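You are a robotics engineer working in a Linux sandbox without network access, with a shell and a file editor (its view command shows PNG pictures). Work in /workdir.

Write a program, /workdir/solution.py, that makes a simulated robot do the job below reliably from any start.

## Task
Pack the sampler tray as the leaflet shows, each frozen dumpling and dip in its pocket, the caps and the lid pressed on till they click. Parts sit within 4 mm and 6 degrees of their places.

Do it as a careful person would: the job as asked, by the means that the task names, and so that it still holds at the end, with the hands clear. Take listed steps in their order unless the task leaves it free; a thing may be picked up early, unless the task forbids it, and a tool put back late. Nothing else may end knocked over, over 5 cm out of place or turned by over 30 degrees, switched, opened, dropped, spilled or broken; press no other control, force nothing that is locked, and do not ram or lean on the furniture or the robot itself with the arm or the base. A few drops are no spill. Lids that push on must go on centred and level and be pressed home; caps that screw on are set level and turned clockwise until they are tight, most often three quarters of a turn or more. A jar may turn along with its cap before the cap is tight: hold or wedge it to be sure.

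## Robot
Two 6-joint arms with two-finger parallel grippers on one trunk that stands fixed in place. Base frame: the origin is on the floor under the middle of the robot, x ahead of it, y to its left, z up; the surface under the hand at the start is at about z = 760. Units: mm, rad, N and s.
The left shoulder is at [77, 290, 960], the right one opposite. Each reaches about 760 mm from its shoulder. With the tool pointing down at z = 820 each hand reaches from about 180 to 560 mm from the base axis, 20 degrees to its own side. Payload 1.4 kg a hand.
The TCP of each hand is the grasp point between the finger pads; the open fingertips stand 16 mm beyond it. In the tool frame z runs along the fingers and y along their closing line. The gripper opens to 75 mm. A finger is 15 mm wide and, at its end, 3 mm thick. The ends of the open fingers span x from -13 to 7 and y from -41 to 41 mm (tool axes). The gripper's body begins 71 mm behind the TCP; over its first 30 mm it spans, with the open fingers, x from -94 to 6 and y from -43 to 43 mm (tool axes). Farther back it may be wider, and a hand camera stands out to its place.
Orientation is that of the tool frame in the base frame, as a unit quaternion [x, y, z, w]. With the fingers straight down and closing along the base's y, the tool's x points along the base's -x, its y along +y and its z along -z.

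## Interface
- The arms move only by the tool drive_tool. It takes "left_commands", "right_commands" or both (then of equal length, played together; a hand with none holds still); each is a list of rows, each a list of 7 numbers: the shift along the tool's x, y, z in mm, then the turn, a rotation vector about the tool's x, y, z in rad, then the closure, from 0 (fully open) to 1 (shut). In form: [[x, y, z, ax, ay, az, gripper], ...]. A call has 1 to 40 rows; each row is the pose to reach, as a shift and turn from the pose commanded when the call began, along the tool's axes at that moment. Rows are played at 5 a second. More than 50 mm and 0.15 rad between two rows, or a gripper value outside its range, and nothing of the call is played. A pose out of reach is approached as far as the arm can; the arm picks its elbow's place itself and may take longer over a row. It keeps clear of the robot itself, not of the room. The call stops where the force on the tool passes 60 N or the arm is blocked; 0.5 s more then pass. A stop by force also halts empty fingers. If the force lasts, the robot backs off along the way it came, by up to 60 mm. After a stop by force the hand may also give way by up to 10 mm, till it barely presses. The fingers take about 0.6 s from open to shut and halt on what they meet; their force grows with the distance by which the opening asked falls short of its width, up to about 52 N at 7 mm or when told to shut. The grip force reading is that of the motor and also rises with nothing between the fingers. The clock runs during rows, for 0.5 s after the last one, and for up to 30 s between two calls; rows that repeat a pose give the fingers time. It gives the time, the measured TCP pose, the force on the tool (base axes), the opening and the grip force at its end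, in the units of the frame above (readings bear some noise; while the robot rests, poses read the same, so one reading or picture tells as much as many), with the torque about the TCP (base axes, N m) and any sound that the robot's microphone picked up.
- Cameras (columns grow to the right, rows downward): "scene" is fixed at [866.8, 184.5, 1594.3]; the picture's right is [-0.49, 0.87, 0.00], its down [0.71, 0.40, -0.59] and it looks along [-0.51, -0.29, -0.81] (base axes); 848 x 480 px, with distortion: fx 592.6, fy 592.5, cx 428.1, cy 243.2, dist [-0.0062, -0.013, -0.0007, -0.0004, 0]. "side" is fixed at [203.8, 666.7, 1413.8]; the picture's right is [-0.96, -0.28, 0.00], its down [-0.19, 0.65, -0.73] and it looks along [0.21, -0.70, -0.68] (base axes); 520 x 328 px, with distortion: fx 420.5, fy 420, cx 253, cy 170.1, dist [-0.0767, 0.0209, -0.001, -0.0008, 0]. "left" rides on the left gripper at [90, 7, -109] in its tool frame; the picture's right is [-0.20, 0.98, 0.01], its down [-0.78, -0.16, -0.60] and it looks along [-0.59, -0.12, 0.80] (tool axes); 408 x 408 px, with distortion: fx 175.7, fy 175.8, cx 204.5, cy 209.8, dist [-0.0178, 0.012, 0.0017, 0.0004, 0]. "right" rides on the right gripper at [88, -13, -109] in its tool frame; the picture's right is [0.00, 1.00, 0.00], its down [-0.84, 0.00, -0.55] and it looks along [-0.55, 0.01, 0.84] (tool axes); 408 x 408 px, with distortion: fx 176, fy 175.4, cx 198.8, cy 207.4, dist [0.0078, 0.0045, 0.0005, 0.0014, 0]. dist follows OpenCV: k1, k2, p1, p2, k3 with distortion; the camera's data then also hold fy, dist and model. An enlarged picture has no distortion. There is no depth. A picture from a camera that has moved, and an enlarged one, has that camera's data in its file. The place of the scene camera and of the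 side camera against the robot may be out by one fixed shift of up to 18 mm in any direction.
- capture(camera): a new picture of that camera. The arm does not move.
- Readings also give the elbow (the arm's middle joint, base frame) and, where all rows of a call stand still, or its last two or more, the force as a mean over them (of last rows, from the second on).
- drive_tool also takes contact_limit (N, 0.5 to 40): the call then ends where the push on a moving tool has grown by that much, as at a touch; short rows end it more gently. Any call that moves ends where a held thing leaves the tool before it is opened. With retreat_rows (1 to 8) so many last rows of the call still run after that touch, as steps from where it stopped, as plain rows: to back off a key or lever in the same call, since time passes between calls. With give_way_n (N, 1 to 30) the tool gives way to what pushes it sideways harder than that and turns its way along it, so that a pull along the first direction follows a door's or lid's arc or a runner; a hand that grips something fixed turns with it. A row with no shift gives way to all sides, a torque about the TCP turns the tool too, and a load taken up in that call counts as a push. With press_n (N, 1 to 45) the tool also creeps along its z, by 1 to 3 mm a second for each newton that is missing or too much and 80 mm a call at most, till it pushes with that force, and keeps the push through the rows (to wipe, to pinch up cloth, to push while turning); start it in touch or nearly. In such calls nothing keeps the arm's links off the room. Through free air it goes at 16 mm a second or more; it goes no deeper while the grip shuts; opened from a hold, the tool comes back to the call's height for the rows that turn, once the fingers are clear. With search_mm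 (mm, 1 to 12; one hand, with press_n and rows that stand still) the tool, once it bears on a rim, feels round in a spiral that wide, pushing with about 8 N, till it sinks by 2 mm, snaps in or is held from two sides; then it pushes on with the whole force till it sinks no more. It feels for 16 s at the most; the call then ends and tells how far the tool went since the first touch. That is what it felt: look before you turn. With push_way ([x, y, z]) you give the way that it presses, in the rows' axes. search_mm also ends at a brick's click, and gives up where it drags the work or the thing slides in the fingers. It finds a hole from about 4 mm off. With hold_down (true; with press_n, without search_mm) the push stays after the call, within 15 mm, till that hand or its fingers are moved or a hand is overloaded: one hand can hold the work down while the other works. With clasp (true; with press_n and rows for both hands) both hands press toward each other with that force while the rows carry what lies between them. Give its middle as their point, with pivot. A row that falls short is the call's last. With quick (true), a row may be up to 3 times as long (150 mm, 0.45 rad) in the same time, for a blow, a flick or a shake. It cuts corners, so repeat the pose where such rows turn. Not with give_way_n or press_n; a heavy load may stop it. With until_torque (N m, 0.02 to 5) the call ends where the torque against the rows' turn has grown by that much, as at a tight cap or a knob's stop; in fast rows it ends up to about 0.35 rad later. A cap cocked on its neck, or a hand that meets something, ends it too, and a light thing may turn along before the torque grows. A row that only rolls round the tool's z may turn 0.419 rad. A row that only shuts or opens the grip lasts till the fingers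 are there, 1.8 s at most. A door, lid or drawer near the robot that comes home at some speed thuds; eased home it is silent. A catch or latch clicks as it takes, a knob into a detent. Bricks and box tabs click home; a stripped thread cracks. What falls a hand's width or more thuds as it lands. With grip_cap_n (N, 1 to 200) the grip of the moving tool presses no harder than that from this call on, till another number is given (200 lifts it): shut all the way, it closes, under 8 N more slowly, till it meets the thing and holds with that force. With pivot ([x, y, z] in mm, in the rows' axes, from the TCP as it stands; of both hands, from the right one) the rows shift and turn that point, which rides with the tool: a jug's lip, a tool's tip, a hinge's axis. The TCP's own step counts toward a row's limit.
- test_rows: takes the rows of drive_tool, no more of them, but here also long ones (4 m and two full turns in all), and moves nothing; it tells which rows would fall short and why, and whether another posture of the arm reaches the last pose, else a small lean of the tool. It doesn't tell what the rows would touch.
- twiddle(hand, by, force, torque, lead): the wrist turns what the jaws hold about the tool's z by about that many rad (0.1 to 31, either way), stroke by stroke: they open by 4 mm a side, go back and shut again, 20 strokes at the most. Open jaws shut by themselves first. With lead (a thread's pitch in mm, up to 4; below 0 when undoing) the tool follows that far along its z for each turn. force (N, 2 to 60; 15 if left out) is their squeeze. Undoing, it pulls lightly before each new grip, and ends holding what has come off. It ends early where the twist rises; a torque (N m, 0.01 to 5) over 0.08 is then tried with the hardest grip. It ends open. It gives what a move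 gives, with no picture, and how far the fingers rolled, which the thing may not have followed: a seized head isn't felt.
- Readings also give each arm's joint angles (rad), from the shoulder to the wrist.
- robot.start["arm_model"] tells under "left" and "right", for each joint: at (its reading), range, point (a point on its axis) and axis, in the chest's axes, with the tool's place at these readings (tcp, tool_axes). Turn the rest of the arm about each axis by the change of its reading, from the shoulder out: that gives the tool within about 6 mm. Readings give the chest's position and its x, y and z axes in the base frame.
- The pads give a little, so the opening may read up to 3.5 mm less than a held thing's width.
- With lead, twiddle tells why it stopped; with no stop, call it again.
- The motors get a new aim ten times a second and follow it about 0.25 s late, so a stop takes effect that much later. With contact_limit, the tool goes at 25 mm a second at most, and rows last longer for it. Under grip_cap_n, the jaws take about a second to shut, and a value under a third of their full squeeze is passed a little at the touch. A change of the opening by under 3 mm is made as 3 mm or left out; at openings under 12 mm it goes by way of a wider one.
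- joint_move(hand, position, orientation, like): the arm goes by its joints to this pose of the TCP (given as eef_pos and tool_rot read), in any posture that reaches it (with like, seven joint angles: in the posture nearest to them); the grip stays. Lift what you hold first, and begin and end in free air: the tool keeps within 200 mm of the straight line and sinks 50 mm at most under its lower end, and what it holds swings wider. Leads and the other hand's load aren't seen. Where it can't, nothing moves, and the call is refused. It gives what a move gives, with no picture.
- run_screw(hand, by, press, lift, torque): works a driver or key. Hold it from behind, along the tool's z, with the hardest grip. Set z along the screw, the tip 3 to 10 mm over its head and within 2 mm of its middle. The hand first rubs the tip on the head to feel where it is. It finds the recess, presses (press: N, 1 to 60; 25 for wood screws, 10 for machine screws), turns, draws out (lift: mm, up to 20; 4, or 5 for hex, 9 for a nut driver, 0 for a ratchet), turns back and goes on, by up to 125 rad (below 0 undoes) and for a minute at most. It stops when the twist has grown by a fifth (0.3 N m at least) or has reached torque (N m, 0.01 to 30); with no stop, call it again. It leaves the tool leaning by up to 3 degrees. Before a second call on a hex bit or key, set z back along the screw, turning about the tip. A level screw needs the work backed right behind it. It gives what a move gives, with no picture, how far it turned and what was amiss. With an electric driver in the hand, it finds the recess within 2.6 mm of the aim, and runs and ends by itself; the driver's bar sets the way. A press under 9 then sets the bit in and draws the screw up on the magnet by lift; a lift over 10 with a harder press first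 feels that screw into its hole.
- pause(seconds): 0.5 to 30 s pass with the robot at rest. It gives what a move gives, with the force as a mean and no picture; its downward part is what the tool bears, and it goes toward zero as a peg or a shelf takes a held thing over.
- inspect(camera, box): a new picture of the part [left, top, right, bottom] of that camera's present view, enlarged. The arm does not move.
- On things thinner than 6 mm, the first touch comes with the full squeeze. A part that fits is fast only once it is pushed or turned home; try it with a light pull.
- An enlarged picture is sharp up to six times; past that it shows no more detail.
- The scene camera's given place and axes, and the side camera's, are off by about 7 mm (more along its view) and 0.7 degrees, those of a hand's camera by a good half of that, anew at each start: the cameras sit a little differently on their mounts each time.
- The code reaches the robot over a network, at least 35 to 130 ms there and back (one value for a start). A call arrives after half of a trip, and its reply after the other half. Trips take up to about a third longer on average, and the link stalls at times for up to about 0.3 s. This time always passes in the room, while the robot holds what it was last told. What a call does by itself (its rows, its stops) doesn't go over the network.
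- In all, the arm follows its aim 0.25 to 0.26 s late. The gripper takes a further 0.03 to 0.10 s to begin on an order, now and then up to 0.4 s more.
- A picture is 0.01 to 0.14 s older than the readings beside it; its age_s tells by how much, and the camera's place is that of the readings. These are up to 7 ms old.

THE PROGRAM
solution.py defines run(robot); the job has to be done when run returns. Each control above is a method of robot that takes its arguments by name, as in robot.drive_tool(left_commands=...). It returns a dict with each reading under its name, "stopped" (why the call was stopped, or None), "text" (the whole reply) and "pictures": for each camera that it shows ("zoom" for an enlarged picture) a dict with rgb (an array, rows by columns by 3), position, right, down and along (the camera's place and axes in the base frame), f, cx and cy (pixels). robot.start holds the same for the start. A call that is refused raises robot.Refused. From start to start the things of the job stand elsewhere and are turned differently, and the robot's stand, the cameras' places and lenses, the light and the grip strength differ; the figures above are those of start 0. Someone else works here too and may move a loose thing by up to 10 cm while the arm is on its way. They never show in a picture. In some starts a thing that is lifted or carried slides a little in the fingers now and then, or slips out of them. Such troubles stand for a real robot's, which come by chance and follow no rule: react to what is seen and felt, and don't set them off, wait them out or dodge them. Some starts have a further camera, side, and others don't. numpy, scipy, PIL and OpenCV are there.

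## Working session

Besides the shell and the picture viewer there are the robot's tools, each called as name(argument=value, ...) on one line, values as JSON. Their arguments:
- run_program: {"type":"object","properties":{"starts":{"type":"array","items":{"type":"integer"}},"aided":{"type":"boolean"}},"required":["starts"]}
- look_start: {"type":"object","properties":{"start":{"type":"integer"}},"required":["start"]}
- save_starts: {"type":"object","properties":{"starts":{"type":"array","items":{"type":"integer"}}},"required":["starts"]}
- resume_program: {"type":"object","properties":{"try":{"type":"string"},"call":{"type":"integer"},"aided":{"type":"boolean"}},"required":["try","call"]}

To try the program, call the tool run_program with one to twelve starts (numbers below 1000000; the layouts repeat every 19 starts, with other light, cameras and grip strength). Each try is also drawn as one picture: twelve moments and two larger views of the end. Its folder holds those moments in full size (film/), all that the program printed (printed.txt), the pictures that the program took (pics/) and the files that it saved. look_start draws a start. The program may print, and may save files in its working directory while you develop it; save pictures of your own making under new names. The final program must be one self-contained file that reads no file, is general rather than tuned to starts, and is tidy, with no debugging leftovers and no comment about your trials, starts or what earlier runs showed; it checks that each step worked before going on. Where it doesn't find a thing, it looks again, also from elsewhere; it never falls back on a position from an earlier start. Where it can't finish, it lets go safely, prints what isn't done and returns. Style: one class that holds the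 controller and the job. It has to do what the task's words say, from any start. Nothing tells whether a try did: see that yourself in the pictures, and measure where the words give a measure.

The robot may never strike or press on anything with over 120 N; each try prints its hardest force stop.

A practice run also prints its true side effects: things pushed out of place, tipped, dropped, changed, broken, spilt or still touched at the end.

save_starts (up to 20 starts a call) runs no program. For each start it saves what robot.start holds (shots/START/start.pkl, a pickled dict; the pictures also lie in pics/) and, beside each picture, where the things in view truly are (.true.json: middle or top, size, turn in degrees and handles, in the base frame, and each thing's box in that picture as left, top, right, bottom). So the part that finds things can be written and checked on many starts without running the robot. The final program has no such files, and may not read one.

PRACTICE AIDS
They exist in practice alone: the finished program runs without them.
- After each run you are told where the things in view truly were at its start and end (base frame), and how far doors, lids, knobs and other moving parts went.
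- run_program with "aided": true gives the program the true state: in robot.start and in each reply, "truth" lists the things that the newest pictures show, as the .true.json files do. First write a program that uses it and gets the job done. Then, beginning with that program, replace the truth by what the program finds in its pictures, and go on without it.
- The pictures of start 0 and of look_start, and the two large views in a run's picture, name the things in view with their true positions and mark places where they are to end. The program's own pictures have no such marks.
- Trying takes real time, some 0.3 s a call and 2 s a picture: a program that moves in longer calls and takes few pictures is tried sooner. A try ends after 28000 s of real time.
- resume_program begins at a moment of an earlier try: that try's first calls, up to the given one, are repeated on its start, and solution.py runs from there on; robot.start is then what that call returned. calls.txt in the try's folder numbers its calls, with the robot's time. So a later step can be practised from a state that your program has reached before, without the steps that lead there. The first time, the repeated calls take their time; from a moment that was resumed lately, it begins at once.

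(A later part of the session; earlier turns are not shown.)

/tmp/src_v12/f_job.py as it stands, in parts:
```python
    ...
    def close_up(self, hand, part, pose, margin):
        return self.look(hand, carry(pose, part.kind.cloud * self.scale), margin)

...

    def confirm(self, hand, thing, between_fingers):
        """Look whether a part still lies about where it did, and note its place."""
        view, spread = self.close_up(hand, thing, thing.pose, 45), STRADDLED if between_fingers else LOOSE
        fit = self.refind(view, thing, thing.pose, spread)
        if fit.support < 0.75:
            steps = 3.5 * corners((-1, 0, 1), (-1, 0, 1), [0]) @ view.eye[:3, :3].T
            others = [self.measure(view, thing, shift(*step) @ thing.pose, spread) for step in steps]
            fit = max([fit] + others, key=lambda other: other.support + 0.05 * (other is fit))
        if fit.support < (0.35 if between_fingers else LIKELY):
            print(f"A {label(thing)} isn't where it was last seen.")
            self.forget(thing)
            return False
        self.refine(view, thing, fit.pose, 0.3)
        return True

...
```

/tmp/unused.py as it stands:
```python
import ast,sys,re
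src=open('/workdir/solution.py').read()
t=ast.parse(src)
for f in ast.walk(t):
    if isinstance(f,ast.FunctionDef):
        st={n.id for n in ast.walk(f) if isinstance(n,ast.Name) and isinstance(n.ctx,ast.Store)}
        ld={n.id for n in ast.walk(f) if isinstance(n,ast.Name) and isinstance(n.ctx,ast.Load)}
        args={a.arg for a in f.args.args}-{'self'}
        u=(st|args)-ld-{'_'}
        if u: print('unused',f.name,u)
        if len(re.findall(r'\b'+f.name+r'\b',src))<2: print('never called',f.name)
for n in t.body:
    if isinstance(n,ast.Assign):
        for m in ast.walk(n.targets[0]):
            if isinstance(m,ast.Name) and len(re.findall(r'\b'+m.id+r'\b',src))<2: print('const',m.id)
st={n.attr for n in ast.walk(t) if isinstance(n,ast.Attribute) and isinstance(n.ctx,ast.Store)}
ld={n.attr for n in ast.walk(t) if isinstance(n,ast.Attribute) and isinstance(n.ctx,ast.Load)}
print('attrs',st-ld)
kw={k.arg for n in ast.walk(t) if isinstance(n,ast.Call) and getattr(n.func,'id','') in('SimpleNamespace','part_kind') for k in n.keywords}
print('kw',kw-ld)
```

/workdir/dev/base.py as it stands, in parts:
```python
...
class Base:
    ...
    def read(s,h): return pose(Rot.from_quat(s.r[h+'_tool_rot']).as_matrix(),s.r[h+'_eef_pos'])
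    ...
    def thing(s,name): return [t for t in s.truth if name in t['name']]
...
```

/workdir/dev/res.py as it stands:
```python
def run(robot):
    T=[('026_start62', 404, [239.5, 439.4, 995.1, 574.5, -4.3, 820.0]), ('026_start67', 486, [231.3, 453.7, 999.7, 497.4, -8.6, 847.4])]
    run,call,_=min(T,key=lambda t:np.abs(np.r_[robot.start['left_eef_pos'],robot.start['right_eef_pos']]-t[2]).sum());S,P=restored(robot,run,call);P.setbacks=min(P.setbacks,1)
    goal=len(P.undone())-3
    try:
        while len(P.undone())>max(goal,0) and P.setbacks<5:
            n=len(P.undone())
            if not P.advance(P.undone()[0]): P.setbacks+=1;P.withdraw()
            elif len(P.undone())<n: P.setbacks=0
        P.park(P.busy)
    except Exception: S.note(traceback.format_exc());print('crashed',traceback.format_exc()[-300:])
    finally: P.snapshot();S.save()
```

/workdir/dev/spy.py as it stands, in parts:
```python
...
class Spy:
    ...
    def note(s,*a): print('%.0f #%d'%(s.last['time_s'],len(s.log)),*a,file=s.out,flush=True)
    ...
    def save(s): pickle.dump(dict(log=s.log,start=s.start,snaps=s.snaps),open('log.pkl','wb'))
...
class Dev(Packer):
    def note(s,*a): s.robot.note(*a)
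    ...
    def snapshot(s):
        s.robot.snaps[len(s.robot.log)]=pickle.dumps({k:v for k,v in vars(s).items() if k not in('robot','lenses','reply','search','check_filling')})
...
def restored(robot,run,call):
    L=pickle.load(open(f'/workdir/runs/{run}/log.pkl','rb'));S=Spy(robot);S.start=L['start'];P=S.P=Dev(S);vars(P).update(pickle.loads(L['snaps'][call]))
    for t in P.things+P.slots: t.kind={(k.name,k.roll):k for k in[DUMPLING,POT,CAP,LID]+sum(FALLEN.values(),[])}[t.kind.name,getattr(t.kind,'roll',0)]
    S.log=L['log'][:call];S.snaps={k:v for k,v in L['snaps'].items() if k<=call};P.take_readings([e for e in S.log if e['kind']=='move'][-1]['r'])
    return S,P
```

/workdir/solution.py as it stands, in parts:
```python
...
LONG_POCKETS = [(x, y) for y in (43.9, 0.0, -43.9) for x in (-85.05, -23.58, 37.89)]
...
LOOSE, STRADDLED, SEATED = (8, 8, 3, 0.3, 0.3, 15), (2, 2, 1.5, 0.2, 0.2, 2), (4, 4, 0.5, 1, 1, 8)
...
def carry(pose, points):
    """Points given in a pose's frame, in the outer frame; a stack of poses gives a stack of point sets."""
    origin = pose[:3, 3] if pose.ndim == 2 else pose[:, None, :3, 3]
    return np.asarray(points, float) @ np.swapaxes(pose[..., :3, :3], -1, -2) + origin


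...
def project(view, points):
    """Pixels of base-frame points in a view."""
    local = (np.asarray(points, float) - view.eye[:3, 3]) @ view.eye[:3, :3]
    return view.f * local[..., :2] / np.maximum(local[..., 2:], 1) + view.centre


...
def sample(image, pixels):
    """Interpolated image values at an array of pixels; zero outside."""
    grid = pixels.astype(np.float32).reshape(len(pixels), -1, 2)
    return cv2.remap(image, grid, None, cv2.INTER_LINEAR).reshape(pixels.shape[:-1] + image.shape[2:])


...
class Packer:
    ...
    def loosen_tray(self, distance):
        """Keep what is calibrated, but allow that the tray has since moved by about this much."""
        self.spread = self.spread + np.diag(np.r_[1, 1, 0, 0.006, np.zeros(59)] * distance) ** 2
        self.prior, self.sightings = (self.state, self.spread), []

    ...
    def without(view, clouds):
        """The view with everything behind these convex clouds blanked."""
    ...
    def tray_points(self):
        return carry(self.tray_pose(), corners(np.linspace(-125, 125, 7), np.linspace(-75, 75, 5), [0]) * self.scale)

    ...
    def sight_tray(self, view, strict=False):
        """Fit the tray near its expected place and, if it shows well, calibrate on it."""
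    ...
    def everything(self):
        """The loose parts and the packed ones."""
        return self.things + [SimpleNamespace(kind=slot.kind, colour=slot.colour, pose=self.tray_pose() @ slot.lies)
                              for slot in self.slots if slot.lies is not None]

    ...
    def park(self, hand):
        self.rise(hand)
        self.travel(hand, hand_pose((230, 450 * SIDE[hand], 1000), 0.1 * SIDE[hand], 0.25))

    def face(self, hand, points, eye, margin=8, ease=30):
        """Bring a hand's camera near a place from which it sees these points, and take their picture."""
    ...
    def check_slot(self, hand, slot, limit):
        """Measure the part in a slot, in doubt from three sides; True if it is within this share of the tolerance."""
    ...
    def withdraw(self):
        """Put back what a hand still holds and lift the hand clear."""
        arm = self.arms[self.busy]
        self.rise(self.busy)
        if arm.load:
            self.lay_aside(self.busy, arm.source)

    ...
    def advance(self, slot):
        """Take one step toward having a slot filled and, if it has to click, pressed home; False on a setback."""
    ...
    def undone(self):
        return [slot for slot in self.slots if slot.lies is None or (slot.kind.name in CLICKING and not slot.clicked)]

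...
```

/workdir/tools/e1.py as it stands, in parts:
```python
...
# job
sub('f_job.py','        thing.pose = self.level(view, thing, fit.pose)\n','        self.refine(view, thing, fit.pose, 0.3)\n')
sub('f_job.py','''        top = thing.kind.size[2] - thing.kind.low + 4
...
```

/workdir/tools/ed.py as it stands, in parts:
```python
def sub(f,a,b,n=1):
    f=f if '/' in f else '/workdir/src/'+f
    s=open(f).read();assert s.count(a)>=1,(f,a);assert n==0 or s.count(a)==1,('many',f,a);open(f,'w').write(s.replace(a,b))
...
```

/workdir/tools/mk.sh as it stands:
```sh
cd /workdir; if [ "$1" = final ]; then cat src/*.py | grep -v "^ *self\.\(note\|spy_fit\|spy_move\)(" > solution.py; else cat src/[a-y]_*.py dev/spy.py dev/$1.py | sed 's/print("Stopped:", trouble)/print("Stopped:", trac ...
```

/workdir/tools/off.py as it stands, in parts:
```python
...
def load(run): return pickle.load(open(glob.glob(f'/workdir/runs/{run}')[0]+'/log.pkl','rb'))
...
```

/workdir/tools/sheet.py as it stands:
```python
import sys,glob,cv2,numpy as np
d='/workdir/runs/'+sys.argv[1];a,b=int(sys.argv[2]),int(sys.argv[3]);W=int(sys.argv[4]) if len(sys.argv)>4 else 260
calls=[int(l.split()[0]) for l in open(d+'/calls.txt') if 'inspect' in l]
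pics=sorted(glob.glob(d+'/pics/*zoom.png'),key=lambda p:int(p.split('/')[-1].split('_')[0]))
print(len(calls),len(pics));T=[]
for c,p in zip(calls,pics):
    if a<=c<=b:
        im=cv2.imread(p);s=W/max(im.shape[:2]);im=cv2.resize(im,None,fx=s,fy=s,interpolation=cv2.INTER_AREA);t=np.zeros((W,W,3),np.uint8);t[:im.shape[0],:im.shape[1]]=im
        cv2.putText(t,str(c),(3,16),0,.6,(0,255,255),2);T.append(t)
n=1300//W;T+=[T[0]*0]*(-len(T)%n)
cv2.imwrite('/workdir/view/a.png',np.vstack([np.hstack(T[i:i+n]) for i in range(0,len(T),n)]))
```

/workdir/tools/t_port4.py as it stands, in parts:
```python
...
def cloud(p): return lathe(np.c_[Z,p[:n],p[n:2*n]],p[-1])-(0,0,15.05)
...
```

```bash
cd /workdir && ls dev && cat dev/full.py && cat dev/spy.py | head -90; cat tools/mkres.py; cat tools/ed.py; ls runs | tail -20
```

```text
base.py
exp1.py
exp2.py
exp3.py
exp4.py
full.py
res.py
spy.py
x1.py
x2.py
x3.py
x4.py
x5.py
x6.py
x7.py
x8.py
def run(robot):
    S=Spy(robot);P=S.P=Dev(S)
    try: P.pack()
    except Exception: S.note(traceback.format_exc());print('crashed',traceback.format_exc()[-300:])
    finally: P.snapshot();S.save()

import pickle, traceback, sys
PATIENCE=5
np.set_printoptions(precision=2,suppress=True,linewidth=200)
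class Spy:
    def __init__(s,robot): s.r=robot;s.start=robot.start;s.Refused=robot.Refused;s.log=[];s.snaps={};s.tag=None;s.truth=robot.start.get('truth');s.out=open('notes.txt','w');s.last=robot.start
    def note(s,*a): print('%.0f #%d'%(s.last['time_s'],len(s.log)),*a,file=s.out,flush=True)
    def __getattr__(s,name):
        def call(**kw):
            r=getattr(s.r,name)(**kw)
            if 'truth' in r: s.truth=r['truth']
            if name in('inspect','capture'): s.log.append(dict(kind='pic',c=kw['camera'],pic=list(r['pictures'].values())[0],tag=s.tag,truth=r.get('truth'),state=s.P.state.copy()))
            else:
                s.last=r;s.log.append(dict(kind='move',kw=kw,r={k:v for k,v in r.items() if k not in('pictures','truth')}))
                odd=[l for l in r['text'].split('\n') if not l.startswith(('time_s','chest','left_','right_','left joints','right joints','stops so far'))]
                if odd or r['stopped']: s.note('TEXT',r['stopped'],odd,[k for k in r if not k.startswith(('time_s','chest','left','right','text','stopped','truth','pictures'))])
            return r
        return call
    def save(s): pickle.dump(dict(log=s.log,start=s.start,snaps=s.snaps),open('log.pkl','wb'))
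def dbg_img(v): return np.ascontiguousarray(((v.rgb[...,::-1]/255)**.8*255).astype(np.uint8))
def dbg_over(im,v,outline,pose,col=(0,0,255)):
    _,px,n=Packer.draw(v,outline,pose)
    for a,b in zip(np.clip(px,-999,9999),n): cv2.line(im,tuple(np.int32(a*16)),tuple(np.int32((a+1.5*b)*16)),col,1,cv2.LINE_AA,4)
    return im
def st(a,b): return step_between(a,b)/[1,1,1,DEG,DEG,DEG]
def resumed(robot,run,call,cls=None):
    L=pickle.load(open(f'/workdir/runs/{run}/log.pkl','rb'));S=Spy(robot);S.start=L['start'];P=S.P=(cls or Packer)(S)
    for e in L['log'][:call]:
        if e['kind']=='pic': P.state=e['state'];continue
        for h in SIDE:
            if h+'_commands' in e['kw']: a=P.arms[h];r=e['kw'][h+'_commands'][-1];a.aim=a.aim@nudge(r[:6]);a.closure=r[6]
        P.take_readings(e['r'])
    return S,P,L

class Dev(Packer):
    def note(s,*a): s.robot.note(*a)
    def truth(s,part,pose):
        nm={'dumpling':part.colour+' dumpling','pot':part.colour+' dip','cap':'pot cap','lid':'sampler lid'}[part.kind.name]
        T=[t for t in s.robot.truth or [] if 'tilt' in t]
        for t in T:
            if 'black' in t['name']: s.tt=t
        L=[t for t in T if nm in t['name']]
        if not L or not hasattr(s,'tt'): return ''
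        tp=lambda t:np.r_[np.array(t['centre'][:2])-s.tt['centre'][:2]+s.state[:2],s.table+t['foot_top_z'][0]-s.tt['foot_top_z'][0]]
        t=min(L,key=lambda t:np.linalg.norm(tp(t)-pose[:3,3]))
        return 'fit-true %s yaw %.0f tilt %s'%((pose[:3,3]-tp(t)).round(1),((heading(pose)/DEG-t['yaw']+90)%180-90)*(part.kind.turns<=2),t['tilt'])
    def spy_fit(s,tag,view,outline,fit,start,extra=''):
        cv2.imwrite('v%04d_%s.jpg'%(len(s.robot.log),tag),dbg_over(dbg_img(view),view,outline,fit.pose))
        s.note('   ',tag,'sup %.2f shown %.2f sur %.1f'%(fit.support,fit.shown,fit.surprise),st(start,fit.pose).round(1),extra)
    def develop(s,c,p):
        v=super().develop(c,p);s.robot.log[-1].update(eye=v.eye,clear=np.packbits(v.clear>.5),fits=[]);v.n=len(s.robot.log)-1;return v
    def keep(s,who,view,part,pose,fit):
        s.robot.log[view.n]['fits'].append(dict(who=who,kind=part.kind.name,colour=part.colour,start=pose,pose=fit.pose,support=fit.support,score=getattr(fit,'merit',0)))
        if who!='gather' or fit.merit>.62: s.spy_fit(who+'_'+part.colour+part.kind.name+('%d%s'%(round(part.kind.roll/DEG),'ab'[int(heading(pose)>0)]) if part.kind.roll else ''),view,s.outline_of(part.kind,pose),fit,pose,'sc %.2f '%getattr(fit,'merit',0)+s.truth(part,fit.pose))
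    def refind(s,view,part,pose,*a):
        f=super().refind(view,part,pose,*a);s.keep(sys._getframe(1).f_code.co_name,view,part,pose,f);return f
    def measure(s,view,part,pose,*a):
        f=super().measure(view,part,pose,*a);who=sys._getframe(1).f_code.co_name
        if who=='measure_load': s.keep('held',view,part,pose,f)
        return f
    def settle(s,hand,tool,*a):
        n=len(s.robot.log);r=super().settle(hand,tool,*a);s.note('    settle',len(s.robot.log)-n,st(tool,s.true_tool(hand)).round(1),'' if r else 'FAR');return r
    def snapshot(s):
        s.robot.snaps[len(s.robot.log)]=pickle.dumps({k:v for k,v in vars(s).items() if k not in('robot','lenses','reply','search','check_filling')})
    def advance(s,slot): s.snapshot();s.robot.save();s.note('STEP',s.slots.index(slot) if 0 else [x is slot for x in s.slots].index(True),slot.colour,slot.kind.name);r=super().advance(slot);r or s.note('SETBACK');return r
    def spy_move(s,m):
        e=Rotation.from_matrix((m.grasp.tool@FINGERS_DOWN)[:3,:3]).as_euler('ZXY',degrees=True)
        s.note('MOVE',m.hand,m.thing.pose[:3,3].round(),'yaw %.0f lean %.0f pitch %.0f cost %.1f'%(e[0],e[1],-e[2],m.cost),'to slot' if m.slot else 'RELAY %s roll %.0f by %.0f'%(m.spot[:3,3].round(),m.thing.kind.roll/DEG,np.arctan2(m.put[2,1],m.put[2,2])/DEG))
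def restored(robot,run,call):
    L=pickle.load(open(f'/workdir/runs/{run}/log.pkl','rb'));S=Spy(robot);S.start=L['start'];P=S.P=Dev(S);vars(P).update(pickle.loads(L['snaps'][call]))
    for t in P.things+P.slots: t.kind={(k.name,k.roll):k for k in[DUMPLING,POT,CAP,LID]+sum(FALLEN.values(),[])}[t.kind.name,getattr(t.kind,'roll',0)]
    S.log=L['log'][:call];S.snaps={k:v for k,v in L['snaps'].items() if k<=call};P.take_readings([e for e in S.log if e['kind']=='move'][-1]['r'])
    return S,P
import sys,pickle,os
T=[]
for a in sys.argv[2:]:
    r,s,c=a.split(':');run='%03d_start%s'%(int(r),s);L=pickle.load(open(f'/workdir/runs/{run}/log.pkl','rb'));e=[e for e in L['log'][:int(c)] if e['kind']=='move'][-1]['r']
    assert int(c) in L['snaps'];T.append((run,int(c),list(e['left_eef_pos'])+list(e['right_eef_pos'])))
open('/workdir/dev/res.py','w').write('''def run(robot):
    T=%r
    run,call,_=min(T,key=lambda t:np.abs(np.r_[robot.start['left_eef_pos'],robot.start['right_eef_pos']]-t[2]).sum());S,P=restored(robot,run,call);P.setbacks=min(P.setbacks,1)
    goal=len(P.undone())-%s
    try:
        while len(P.undone())>max(goal,0) and P.setbacks<5:
            n=len(P.undone())
            if not P.advance(P.undone()[0]): P.setbacks+=1;P.withdraw()
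            elif len(P.undone())<n: P.setbacks=0
        P.park(P.busy)
    except Exception: S.note(traceback.format_exc());print('crashed',traceback.format_exc()[-300:])
    finally: P.snapshot();S.save()
'''%(T,sys.argv[1]))
os.system('sh /workdir/tools/mk.sh res')
def sub(f,a,b,n=1):
    f=f if '/' in f else '/workdir/src/'+f
    s=open(f).read();assert s.count(a)>=1,(f,a);assert n==0 or s.count(a)==1,('many',f,a);open(f,'w').write(s.replace(a,b))
def between(f,a,z,b):
    f=f if '/' in f else '/workdir/src/'+f
    s=open(f).read();i=s.index(a);j=s.index(z,i+1) if z else len(s);open(f,'w').write(s[:i]+b+s[j:])
035_start220
035_start221
035_start222
035_start223
036_start212
036_start216
037_start216
038_start216
039_start224
039_start225
039_start226
039_start227
039_start228
039_start229
039_start230
039_start231
039_start232
039_start233
039_start234
039_start235
```

```bash
cd /workdir/tools && ls ../runs/039_start225/pics | head -5; cat > wide.py <<'E'
import sys,glob,json
d='/workdir/runs/'+sys.argv[1]
L=[l.split() for l in open(d+'/calls.txt')]
L=[l for l in L if l[0].isdigit()]
print(' '.join('%s(%.0fs,+%.0f)'%(a[0],float(a[1]),float(b[1])-float(a[1])) for a,b in zip(L,L[1:]) if a[3]=='inspect' and float(b[1])-float(a[1])>8))
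s=''.join('I' if l[3]=='inspect' else '.' for l in L)
for i in range(0,len(s),100):print(i+1,s[i:i+100])
E
python wide.py 039_start225; python wide.py 039_start235; python wide.py 039_start224
```

```text
000_left.json
000_left.png
000_right.json
000_right.png
000_scene.json
218(328s,+10) 239(362s,+9) 291(429s,+11) 311(463s,+9)
1 ..I..I.I..I.I.I.I.I.I.I.I.I.I.IIIIIII..I.I.I.I.I.I.I.I.I.I.I.I.I.I..I.I.I.I.I.I.I.I.I.I.I.I.I.I..I.I
101 .I.I.I.I.I.I.I.I.I.I..I.I.I.I.I.I.I..I.I...I..I.I.I....I..I.I.I.I.I.I.I..I.I..I..I.I.I.......I..I.I.
201 .I..I.I.I........I..I.I..I..I.I.I.....I..I.I...I..I.I.I......I.I.I....I..I.I.I......I.....I..I.I..I.
301 .I.I.I....I..I.I..I..I.......I.I..I..I.I.I.....I..I.I..I..I.I.I....I..I.I..I..I.I.I......I.I.I..I..I
401 .I.I....I.I.I..I..I.I.I..........I.I...............I.I..I..I.I.I..........I.I................IIIIIII
501 III.I.I...I..I.I.I.....I.I..........
211(357s,+9) 322(515s,+9)
1 ..I..I.I..I.I.I.I.I.I.I.I.I.I.IIIIIII..I.I.I.I.I.I.I.I.I.I.I.I.I.I.I.I.I.I..I.I.I.I.I.I.I.I.I.I.I.I.
101 I.I.I.I.I.I.I.I.I.I.I.I.I.I..I.I.I.I.I..I.I.I.I.I.I.I.I.I.I.I..I.I.I.I.I..I.I..I..I.......I.I..I..I.
201 I.I.......I..I.I..I..I.I.I............I.I.I...I..I.I.I.......I.II.I.I......I..I.......I.I....I...I..
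301 I.I.I................I..I..I..I.....I...I..I.I.I.....I.I..I...I..I........I.I.I.I.I.I.I.I.I......I..
401 I.I.I....I..I.I..I..I.I.I..........I........I.I.I..I..I........I.I...I..I.I.I.........I...I..I....I.
501 .I.......I.I...I..I.I.I.......I.I.I..I..I.I.I......I.I.I...I..I.I.I.....I.I.I..I..I.I.I...........I.
601 I..............I..I...I..I.I.I.........I.I..............IIIIIIIIII.I.I....I..I.I.I..........I.......
701 I.......I......I.........I..........I.....................IIIIIIIIII.I.I..I..I.I.I.........I.I......
801 ....
141(230s,+8) 198(310s,+9) 261(392s,+9) 277(430s,+9) 433(645s,+9) 526(775s,+8) 722(1017s,+9) 748(1064s,+10) 771(1110s,+9) 798(1159s,+9) 822(1206s,+10) 848(1254s,+9) 882(1311s,+9) 907(1357s,+9) 933(1406s,+9)
1 ..I..I.I.I..I.I.I.I.I.I.I.I.I.I.IIIIIII..I.I.I.I.I.I.I.I.I.I.I.I.I.I.I.I.I..I.I.I.I.I.I.I.I.I.I.I.I.
101 I.I.I.I.I..I.I.I.I.I.I.I.I.I.I..I.I.I.I.I.I.I....I..I..........I.I......I..I.I.I.........I.......I..
201 I.I...I..I.I.I...............I.I..I.....I..I.I.I............I..I..I.I.I.I.I.I..I.I..I..I.I.I.....I..
301 .I.I...I..I.I.I.......I.I.I....I...I..I........I.I....I..I.I.I.......I...I.I..I..I.I.I......I......I
401 ................I.II.II.I.I.I.I.I.I.I.......I..I...........I.I..I..I.I.I..........I.II.II.I.I..I..I.
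501 .......I.I..I..I.I.I.....I..I.I...I.....I..I.........I.I..I..I.I.I....I.I.I..I..I.I.I.....I.I..I..I.
601 .I.I.I.....I.I..I...I..I.I.I..............I.I.........I.I...I..I.I.I..........I.I............III.II.
701 II.I.I.I.I.IIIII.IIIII..I...I...I....I.I.I.I.I.I..I.I..I....I.I.I.I.I.I..I.I......I....I.I.I.I.I.I..
801 I.I...I....I.I.I.I.I.I..I.I.....I....I.I.I.I.I.I..I..I............I....I.I.I.I.I.I..I..I...I....I.I.
901 I.I.I.I..I.I.....I....I.I.I.I.I.I..I...I...I....
```

```bash
cd /workdir/tools && python sheet.py 039_start225 158 182 215 && cp ../view/a.png ../view/s1.png && python sheet.py 039_start235 355 392 215 && cp ../view/a.png ../view/s2.png && python sheet.py 039_start224 261 286 215 && cp ../view/a.png ../view/s3.png && python -c "
import cv2,numpy as np
cv2.imwrite('../view/b.png',np.vstack([cv2.imread('../view/s%d.png'%i) for i in (1,2,3)]))"
```

```text
190 190
251 251
311 311
```

View /workdir/view/b.png

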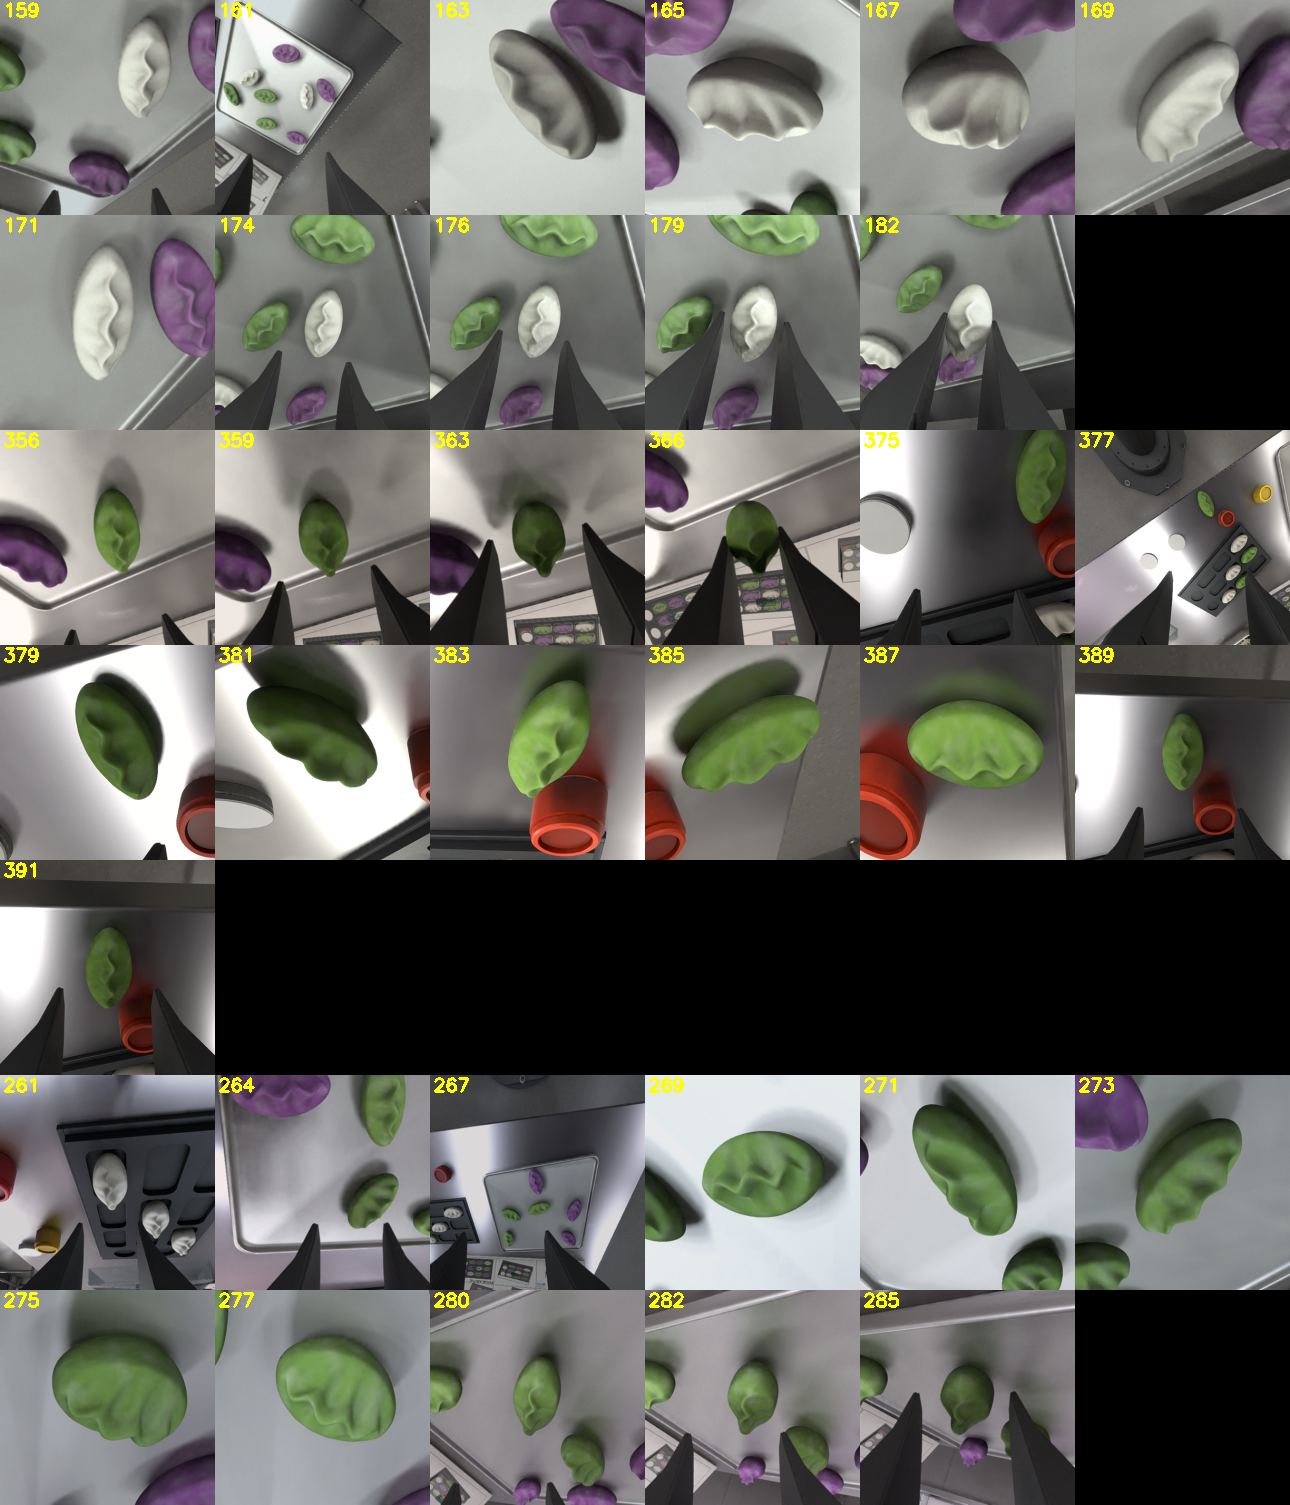

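```bash
cd /workdir/tools && grep -c "def hidden" ../src/f_job.py; python - <<'E'
from ed import *
if 'def hidden' not in open('/workdir/src/f_job.py').read():
    sub('f_job.py','''    def confirm(self, hand, thing, between_fingers):
        """Look whether a part still lies about where it did, and note its place."""
        view, spread = self.close_up(hand, thing, thing.pose, 45), STRADDLED if between_fingers else LOOSE
''','''    def hidden(self, view, thing):
        """Whether nearer parts cover much of a part in a view."""
        clouds = [carry(part.pose, part.kind.cloud * self.scale) for part in [thing] + self.everything()]
        ranges = [np.linalg.norm(cloud.mean(0) - view.eye[:3, 3]) for cloud in clouds]
        nearer = [cloud for cloud, distance in zip(clouds, ranges) if distance < ranges[0]]
        return sample(view.clear - self.without(view, nearer).clear, project(view, clouds[0])).mean() > 0.4

    def confirm(self, hand, thing, between_fingers):
        """Look whether a part still lies about where it did, and note its place; if it is hidden, the grip tells."""
        view, spread = self.close_up(hand, thing, thing.pose, 45), STRADDLED if between_fingers else LOOSE
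        if self.hidden(view, thing):
            self.note("HIDDEN")
            return True
''')
E
cd /workdir && sh tools/mk.sh final && python /tmp/unused.py; awk 'length>120' solution.py; diff /tmp/final_039.py solution.py; sh tools/mk.sh full
```

```text
0
never called __init__
attrs set()
kw {None}
1366a1367,1373
>     def hidden(self, view, thing):
>         """Whether nearer parts cover much of a part in a view."""
>         clouds = [carry(part.pose, part.kind.cloud * self.scale) for part in [thing] + self.everything()]
>         ranges = [np.linalg.norm(cloud.mean(0) - view.eye[:3, 3]) for cloud in clouds]
>         nearer = [cloud for cloud, distance in zip(clouds, ranges) if distance < ranges[0]]
>         return sample(view.clear - self.without(view, nearer).clear, project(view, clouds[0])).mean() > 0.4
> 
1368c1375
<         """Look whether a part still lies about where it did, and note its place."""
---
>         """Look whether a part still lies about where it did, and note its place; if it is hidden, the grip tells."""
1369a1377,1378
>         if self.hidden(view, thing):
>             return True
```

```bash
cd /workdir && df -h . | tail -1; for d in runs/03[0-8]_*; do if [ -f $d/log.pkl ]; then echo $d $(grep "STEP 13" $d/notes.txt | head -1); fi; done; cat dev/x8.py
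```

```text
/dev/vda        252G   26G   56G  32% /
runs/030_start73 753 #523 STEP 13 teal lid
runs/030_start74 752 #556 STEP 13 teal lid
runs/030_start75 939 #619 STEP 13 teal lid
runs/030_start76 643 #480 STEP 13 teal lid
runs/030_start77 642 #481 STEP 13 teal lid
runs/030_start78 852 #614 STEP 13 teal lid
runs/030_start79 746 #535 STEP 13 teal lid
runs/030_start80 773 #561 STEP 13 teal lid
runs/030_start81 879 #630 STEP 13 teal lid
runs/030_start82 761 #547 STEP 13 teal lid
runs/030_start83 1041 #745 STEP 13 teal lid
runs/030_start84 1004 #708 STEP 13 teal lid
runs/031_start100 758 #591 STEP 13 teal lid
runs/031_start102 826 #577 STEP 13 teal lid
runs/031_start103 1026 #711 STEP 13 teal lid
runs/031_start105 787 #560 STEP 13 teal lid
runs/031_start110 1005 #690 STEP 13 teal lid
runs/031_start85 811 #555 STEP 13 teal lid
runs/031_start86 1073 #785 STEP 13 teal lid
runs/031_start87 830 #601 STEP 13 teal lid
runs/031_start88 840 #598 STEP 13 teal lid
runs/031_start89 726 #523 STEP 13 teal lid
runs/031_start90 1261 #885 STEP 13 teal lid
runs/031_start91 1104 #740 STEP 13 teal lid
runs/036_start212 804 #584 STEP 13 teal lid
runs/036_start216 979 #688 STEP 13 teal lid
runs/037_start216
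runs/038_start216 2056 #782 STEP 13 teal lid
def run(robot):
    S,P=restored(robot,'036_start216',549)
    try:
        P.take_readings(robot.start)
        for h,a in P.arms.items(): a.aim=link_poses(h,a.q)[-1];a.closure=0.0;a.trim=shift();P.regain_aim(h)
        P.forget(min([t for t in P.things if t.kind is CAP],key=lambda t:t.pose[1,3]));P.last_seen=P.seat(P.undone()[0])[:3,3];P.loosen_tray(3);P.setbacks=1
        P.work();P.withdraw();P.park(P.busy);print(len(P.undone()),'undone')
    except Exception: S.note(traceback.format_exc());print('crashed',traceback.format_exc()[-300:])
    finally: P.snapshot();S.save()
```

```bash
cd /workdir/tools && cat > mkreseat.py <<'E'
import sys,pickle,os
T=[]
for a in sys.argv[1:]:
    r,s,c,w=a.split(':');run='%03d_start%s'%(int(r),s);L=pickle.load(open(f'/workdir/runs/{run}/log.pkl','rb'));e=[e for e in L['log'][:int(c)] if e['kind']=='move'][-1]['r']
    assert int(c) in L['snaps'];T.append((run,int(c),list(e['left_eef_pos'])+list(e['right_eef_pos']),[int(x) for x in w]))
open('/workdir/dev/res.py','w').write('''def run(robot):
    T=%r
    run,call,_,W=min(T,key=lambda t:np.abs(np.r_[robot.start['left_eef_pos'],robot.start['right_eef_pos']]-t[2]).sum());S,P=restored(robot,run,call);P.setbacks=0
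    try:
        for w in W:
            slot=[s for s in P.slots if tuple(s.place[:2])==LONG_POCKETS[w]][0];hand=P.busy;S.note('FORCED',w)
            P.loosen_tray(2);P.sight_tray(P.face(hand,P.tray_points(),P.state[:3]+(-60,0,240)));P.check_slot(hand,slot,0);P.setbacks=1
            while len(P.undone())>1 and P.setbacks<6:
                n=len(P.undone())
                if not P.advance(P.undone()[0]): P.setbacks+=1;P.withdraw();print('setback')
                elif len(P.undone())<n: P.setbacks=0
            print('pocket',w,'undone',len(P.undone()))
            if len(P.undone())>1: break
        P.park(P.busy)
    except Exception: S.note(traceback.format_exc());print('crashed',traceback.format_exc()[-300:])
    finally: P.snapshot();S.save()
'''%T)
os.system('sh /workdir/tools/mk.sh res')
E
python mkreseat.py 31:110:690:41250 31:86:785:42715 31:89:523:43862 30:83:745:45123 && tail -18 ../solution.py | cut -c1-150
```

```text
    S.log=L['log'][:call];S.snaps={k:v for k,v in L['snaps'].items() if k<=call};P.take_readings([e for e in S.log if e['kind']=='move'][-1]['r'])
    return S,P
def run(robot):
    T=[('031_start110', 690, [232.6, 459.1, 1004.6, 582.1, -209.7, 845.9], [4, 1, 2, 5, 0]), ('031_start86', 785, [227.1, 454.3, 996.4, 495.9, -7.4, 8
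    run,call,_,W=min(T,key=lambda t:np.abs(np.r_[robot.start['left_eef_pos'],robot.start['right_eef_pos']]-t[2]).sum());S,P=restored(robot,run,call);P
    try:
        for w in W:
            slot=[s for s in P.slots if tuple(s.place[:2])==LONG_POCKETS[w]][0];hand=P.busy;S.note('FORCED',w)
            P.loosen_tray(2);P.sight_tray(P.face(hand,P.tray_points(),P.state[:3]+(-60,0,240)));P.check_slot(hand,slot,0);P.setbacks=1
            while len(P.undone())>1 and P.setbacks<6:
                n=len(P.undone())
                if not P.advance(P.undone()[0]): P.setbacks+=1;P.withdraw();print('setback')
                elif len(P.undone())<n: P.setbacks=0
            print('pocket',w,'undone',len(P.undone()))
            if len(P.undone())>1: break
        P.park(P.busy)
    except Exception: S.note(traceback.format_exc());print('crashed',traceback.format_exc()[-300:])
    finally: P.snapshot();S.save()
```

resume_program(try="031_start110", call=690)

```text
start 110: the program ran to its end; ended at 1613 s after 388 calls; force stops 0; side effects: none; picture: runs/040_start110/film.png
truly, at the start (base frame, mm): black sampler tray middle [592.0, -115.0, 763.0], turned -77.0 degrees; frozen white dumpling middle [442.0, 201.0, 776.0], turned 129.0 degrees; frozen white dumpling middle [566.0, 201.0, 776.0], turned 68.0 degrees; frozen white dumpling middle [514.0, 180.0, 776.0], turned -70.0 degrees; frozen green dumpling middle [585.0, 107.0, 776.0], turned -164.0 degrees; frozen green dumpling middle [467.0, 105.0, 776.0], turned -62.0 degrees; frozen green dumpling middle [510.0, 105.0, 776.0], turned -107.0 degrees; frozen purple dumpling middle [552.0, 259.0, 776.0], turned 51.0 degrees; frozen purple dumpling middle [428.0, 148.0, 776.0], turned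 32.0 degrees; frozen purple dumpling middle [477.0, 243.0, 776.0], turned 6.0 degrees; red dip pot middle [437.0, -56.0, 771.0], turned 100.0 degrees; yellow dip pot middle [466.0, -175.0, 771.0], turned 130.0 degrees; white pot cap middle [496.0, -395.0, 762.0], turned 139.0 degrees; white pot cap middle [430.0, -233.0, 762.0], turned 177.0 degrees; clear sampler lid middle [668.0, -359.0, 788.0], turned -157.0 degrees; frozen dumpling tray middle [508.0, 169.0, 763.0], turned -74.0 degrees
truly, at the end (base frame, mm): black sampler tray middle [592.0, -114.0, 763.0], turned -77.0 degrees; frozen white dumpling middle [642.0, -140.0, 777.0], turned 103.0 degrees; frozen white dumpling middle [530.0, -41.0, 777.0], turned -77.0 degrees; frozen white dumpling middle [585.0, -90.0, 777.0], turned -78.0 degrees; frozen green dumpling middle [557.0, -159.0, 777.0], turned -77.0 degrees; frozen green dumpling middle [630.0, -78.0, 777.0], turned -85.0 degrees; frozen green dumpling middle [573.0, -35.0, 777.0], turned 104.0 degrees; frozen purple dumpling middle [544.0, -100.0, 777.0], turned -77.0 degrees; frozen purple dumpling middle [599.0, -149.0, 777.0], turned -76.0 degrees; frozen purple dumpling middle [615.0, -24.0, 777.0], turned -78.0 degrees; red dip pot middle [582.0, -209.0, 775.0], turned 103.0 degrees; yellow dip pot middle [641.0, -195.0, 775.0], turned 152.0 degrees; white pot cap middle [582.0, -209.0, 788.0], turned 146.0 degrees; white pot cap middle [641.0, -195.0, 788.0], turned 152.0 degrees; clear sampler lid middle [668.0, -359.0, 788.0], turned -157.0 degrees
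A white dumpling doesn't sit well enough in its place.
pocket 4 undone 1
A green dumpling doesn't sit well enough in its place.
The fingers didn't close squarely on a green dumpling.
setback
The fingers didn't close squarely on a green dumpling.
setback
The fingers didn't close squarely on a green dumpling.
setback
The fingers didn't close squarely on a green dumpling.
setback
The fingers didn't close squarely on a green dumpling.
setback
pocket 1 undone 2
```

resume_program(try="031_start86", call=785)

```text
start 86: the program ran to its end; ended at 1392 s after 240 calls; force stops 0; side effects: none; picture: runs/041_start86/film.png
truly, at the start (base frame, mm): black sampler tray middle [530.0, 81.0, 770.0], turned -90.0 degrees; frozen white dumpling middle [425.0, 362.0, 783.0], turned 64.0 degrees; frozen white dumpling middle [366.0, 312.0, 783.0], turned 80.0 degrees; frozen white dumpling middle [519.0, 291.0, 783.0], turned 39.0 degrees; frozen green dumpling middle [404.0, 438.0, 783.0], turned 132.0 degrees; frozen green dumpling middle [462.0, 419.0, 783.0], turned -9.0 degrees; frozen green dumpling middle [491.0, 359.0, 783.0], turned -152.0 degrees; frozen purple dumpling middle [333.0, 397.0, 783.0], turned -51.0 degrees; frozen purple dumpling middle [464.0, 303.0, 783.0], turned -146.0 degrees; frozen purple dumpling middle [403.0, 254.0, 783.0], turned -7.0 degrees; red dip pot middle [317.0, 491.0, 778.0], turned 179.0 degrees; yellow dip pot middle [336.0, 137.0, 778.0], turned -50.0 degrees; white pot cap middle [381.0, 18.0, 769.0], turned -116.0 degrees; white pot cap middle [402.0, -96.0, 769.0], turned -96.0 degrees; clear sampler lid middle [590.0, -220.0, 795.0], turned -56.0 degrees; frozen dumpling tray middle [438.0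, 353.0, 769.0], turned -66.0 degrees
truly, at the end (base frame, mm): black sampler tray middle [527.0, 82.0, 770.0], turned -91.0 degrees; frozen white dumpling middle [570.0, 44.0, 784.0], turned 90.0 degrees; frozen white dumpling middle [528.0, 105.0, 784.0], turned 90.0 degrees; frozen white dumpling middle [486.0, 165.0, 784.0], turned -91.0 degrees; frozen green dumpling middle [568.0, 105.0, 784.0], turned 90.0 degrees; frozen green dumpling middle [529.0, 165.0, 784.0], turned 90.0 degrees; frozen green dumpling middle [484.0, 46.0, 784.0], turned 89.0 degrees; frozen purple dumpling middle [527.0, 44.0, 784.0], turned 90.0 degrees; frozen purple dumpling middle [484.0, 107.0, 784.0], turned 90.0 degrees; frozen purple dumpling middle [571.0, 166.0, 784.0], turned 90.0 degrees; red dip pot middle [495.0, -10.0, 782.0], turned 53.0 degrees; yellow dip pot middle [556.0, -10.0, 782.0], turned -79.0 degrees; white pot cap middle [495.0, -10.0, 795.0], turned -123.0 degrees; white pot cap middle [556.0, -10.0, 795.0], turned -102.0 degrees; clear sampler lid middle [590.0, -220.0, 795.0], turned -56.0 degrees; frozen dumpling tray middle [438.0, 353.0, 769.0], turned -66.0 degrees
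A white dumpling doesn't sit well enough in its place.
pocket 4 undone 1
A white dumpling doesn't sit well enough in its place.
pocket 2 undone 1
A purple dumpling doesn't sit well enough in its place.
pocket 7 undone 1
A green dumpling doesn't sit well enough in its place.
pocket 1 undone 1
A purple dumpling doesn't sit well enough in its place.
pocket 5 undone 1
```

```bash
cd /workdir/runs && grep -E "FORCED|MOVE|HIDDEN|gripped|confirm|settle|LOCATED|TEXT" 040_start110/notes.txt | cut -c1-170 | head -80; grep -E "FORCED|MOVE|HIDDEN|gripped" 041_start86/notes.txt | cut -c1-150
```

```text
1005 #690 FORCED 4
1034 #709 LOCATED white dumpling 0 [579.43 -92.26   5.47] [0.97 0.73 0.77 0.81 0.87 0.88 0.76]
1034 #709 MOVE left [579. -92. 763.] yaw -0 lean 0 pitch 48 cost 11.1 to slot
1047 #712     confirm_whitedumpling sup 0.82 shown 1.00 sur 0.3 [-0.8  0.5 -0.5 -0.  -0.1 -0.4] sc 0.87 
1053 #717     settle 4 [-0.4 -0.4 -1.7 -0.   0.4  0.2] 
1053 #718     confirm_whitedumpling sup 0.58 shown 1.00 sur 0.3 [ 0.3 -0.3 -0.8 -0.  -0.  -0.1] sc 0.59 
1057 #722     settle 3 [ 0.1 -0.1  0.2  0.3  0.2 -0.1] 
1058 #724 HIDDEN
1063 #729     settle 4 [ 0.7  0.4  0.1  0.2 -0.2 -0. ] 
1064 #731 HIDDEN
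1065 #732 gripped 25.2 26.26162346115358 [ 0.06  0.03 -2.07  0.    0.    0.  ]
1073 #739     settle 1 [ 0.4  0.4  0.8 -0.  -0.1  0.2] 
1080 #746 FORCED 1
1106 #764 LOCATED green dumpling 0 [620.77 -82.32   4.65] [0.68 0.56 0.6  0.62 0.59 0.56 0.6 ]
1106 #764 MOVE right [621. -82. 761.] yaw -0 lean -18 pitch 24 cost 86.4 to slot
1119 #767     confirm_greendumpling sup 0.90 shown 1.00 sur 0.5 [-1.2  0.5  1.4 -0.  -0.1 -0.8] sc 0.86 
1121 #768     settle 0 [ 1.   0.7  0.  -0.1  0.2  0.1] 
1121 #769     confirm_greendumpling sup 0.74 shown 1.00 sur 0.5 [-1.6 -0.6  0.8 -0.  -0.1 -0.8] sc 0.78 
1123 #771     settle 1 [ 0.1 -0.3 -0.4  0.2 -0.  -0. ] 
1124 #773     confirm_greendumpling sup 0.59 shown 0.90 sur 1.4 [-2.3  0.4  1.1 -0.  -0.1 -0.5] sc 0.62 
1125 #774     settle 0 [ 0.  -0.9  0.3  0.1  0.   0.2] 
1126 #776     confirm_greendumpling sup 0.58 shown 0.90 sur 1.1 [-1.3  0.3  1.1 -0.  -0.1  0.1] sc 0.62 
1128 #777 gripped 18.6 26.257419688656885 [-0.02 -0.04 -9.38 -0.01  0.    0.  ]
1153 #793 LOCATED green dumpling 0 [623.23 -81.7    6.25] [0.7  0.57 0.66 0.62 0.66 0.64 0.63]
1153 #793 MOVE right [623. -82. 763.] yaw -0 lean -18 pitch 18 cost 55.2 to slot
1160 #795     confirm_greendumpling sup 0.91 shown 1.00 sur 0.3 [-0.6 -1.2  0.4 -0.  -0.1  1.4] sc 0.86 
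1161 #796     settle 0 [-1.1  1.3 -0.3 -0.1  0.3  0.1] 
1161 #797     confirm_greendumpling sup 0.85 shown 1.00 sur 0.2 [-0.5  0.4 -0.3  0.  -0.   0.3] sc 0.83 
1166 #801     settle 3 [-0.1  0.3 -0.1 -0.4  0.1  0. ] 
1166 #803     confirm_greendumpling sup 0.71 shown 0.95 sur 0.7 [-1.1  0.2  0.3 -0.  -0.1 -0.2] sc 0.73 
1168 #804 gripped 21.9 26.257419688656885 [ 0.31 -2.32 -5.29 -0.01 -0.   -0.  ]
1187 #818 LOCATED green dumpling 0 [622.84 -82.35   6.19] [0.71 0.62 0.57 0.63 0.62 0.59 0.62]
1187 #818 MOVE right [623. -82. 763.] yaw -0 lean 18 pitch -6 cost 56.9 to slot
1197 #820     confirm_greendumpling sup 0.84 shown 0.93 sur 0.5 [-3.1  2.1 -0.6 -0.   0.   0.7] sc 0.81 
1202 #824     settle 3 [-0.   0.  -0.2  0.1  0.2 -0. ] 
1202 #825     confirm_greendumpling sup 0.81 shown 0.88 sur 0.5 [ 1.9  0.3 -1.3  0.   0.  -0.7] sc 0.76 
1204 #827     settle 1 [ 0.2  0.2  0.4 -0.2  0.2  0.2] 
1205 #829     confirm_greendumpling sup 0.81 shown 0.88 sur 1.5 [ 0.9 -0.4 -2.1  0.   0.1 -0.2] sc 0.76 
1211 #835     settle 5 [ 0.4  0.2  0.9  0.2  0.2 -0.1] 
1212 #837     confirm_greendumpling sup 0.78 shown 0.85 sur 1.2 [-0.5  0.6  0.3  0.   0.  -4.1] sc 0.71 
1221 #846     settle 8 [-0.9  0.4  0.   0.1 -0.2 -0. ] 
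1221 #848     confirm_greendumpling sup 0.79 shown 0.93 sur 1.5 [ 0.5  0.  -0.6 -0.   0.1 -2.8] sc 0.77 
1223 #849 gripped 21.0 26.257419688656885 [-1.39  1.17 -6.34  0.01  0.   -0.02]
1468 #993 LOCATED green dumpling 0 [625.07 -80.36   5.61] [0.76 0.65 0.54 0.68 0.5  0.5  0.53]
1468 #993 MOVE right [625. -80. 762.] yaw -0 lean -18 pitch 30 cost 55.3 to slot
1475 #995     confirm_greendumpling sup 0.88 shown 1.00 sur 0.2 [-0.4 -0.1 -0.3 -0.  -0.  -0.4] sc 0.85 
1479 #998     settle 2 [-1.4 -0.4  0.3 -0.1  0.1  0.3] 
1479 #999     confirm_greendumpling sup 0.77 shown 1.00 sur 0.5 [-0.6  0.  -0.1 -0.  -0.1 -0.3] sc 0.80 
1480 #1000     settle 0 [-1.1  0.2 -0.3  0.1 -0.1 -0. ] 
1481 #1002     confirm_greendumpling sup 0.57 shown 0.97 sur 1.5 [-2.6  0.1  0.6 -0.  -0.1 -0.1] sc 0.61 
1483 #1003 gripped 20.1 26.257419688656885 [ -0.29  -1.15 -10.13  -0.     0.     0.  ]
1582 #1057 LOCATED green dumpling 0 [624.31 -78.37   4.6 ] [0.73 0.69 0.58 0.69 0.63 0.65 0.67]
1582 #1057 MOVE right [624. -78. 761.] yaw -0 lean -18 pitch 12 cost 59.4 to slot
1590 #1059     confirm_greendumpling sup 0.91 shown 1.00 sur 0.5 [ 0.2 -2.   1.1  0.   0.   1. ] sc 0.86 
1591 #1060     settle 0 [-0.   1.6  0.1 -0.1  0.2 -0. ] 
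1591 #1061     confirm_greendumpling sup 0.88 shown 1.00 sur 0.3 [-0.6  0.5 -0.2  0.   0.1 -0.1] sc 0.84 
1601 #1071     settle 9 [ 0.7  0.   0.3 -0.   0.2  0.1] 
1602 #1073     confirm_greendumpling sup 0.80 shown 0.90 sur 0.8 [-0.3  0.4  1.2  0.   0.  -0.3] sc 0.78 
1605 #1074 gripped 6.9 26.257419688656885 [  0.97   0.19 -12.62   0.    -0.    -0.  ]
1073 #785 FORCED 4
1101 #803 MOVE left [528. 103. 770.] yaw -0 lean 0 pitch -0 cost 5.7 to slot
1128 #819 gripped 25.4 26.4310754447586 [ 1.08  2.65 -3.12  0.   -0.   -0.  ]
1140 #831 FORCED 2
1166 #850 MOVE left [571.  45. 770.] yaw -0 lean -3 pitch -18 cost 13.8 to slot
1182 #859 gripped 25.4 26.43130956437116 [-0.61  2.36 -3.59  0.01  0.   -0.  ]
1205 #882 FORCED 7
1232 #901 MOVE left [485. 107. 770.] yaw -0 lean 6 pitch -0 cost 2.5 to slot
1248 #913 gripped 25.4 26.432649746755086 [-1.16 -1.34 -0.67  0.    0.01  0.  ]
1263 #929 FORCED 1
1293 #948 MOVE left [570. 103. 770.] yaw -0 lean -3 pitch -6 cost 10.7 to slot
1314 #963 gripped 25.4 26.438427514177082 [-0.17 -1.48  1.78 -0.01 -0.    0.  ]
1330 #980 FORCED 5
1355 #999 MOVE left [527.  46. 770.] yaw -0 lean -3 pitch -0 cost 7.7 to slot
1375 #1013 gripped 25.4 26.444055149742 [ 0.33 -0.61  1.82  0.   -0.   -0.  ]
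```

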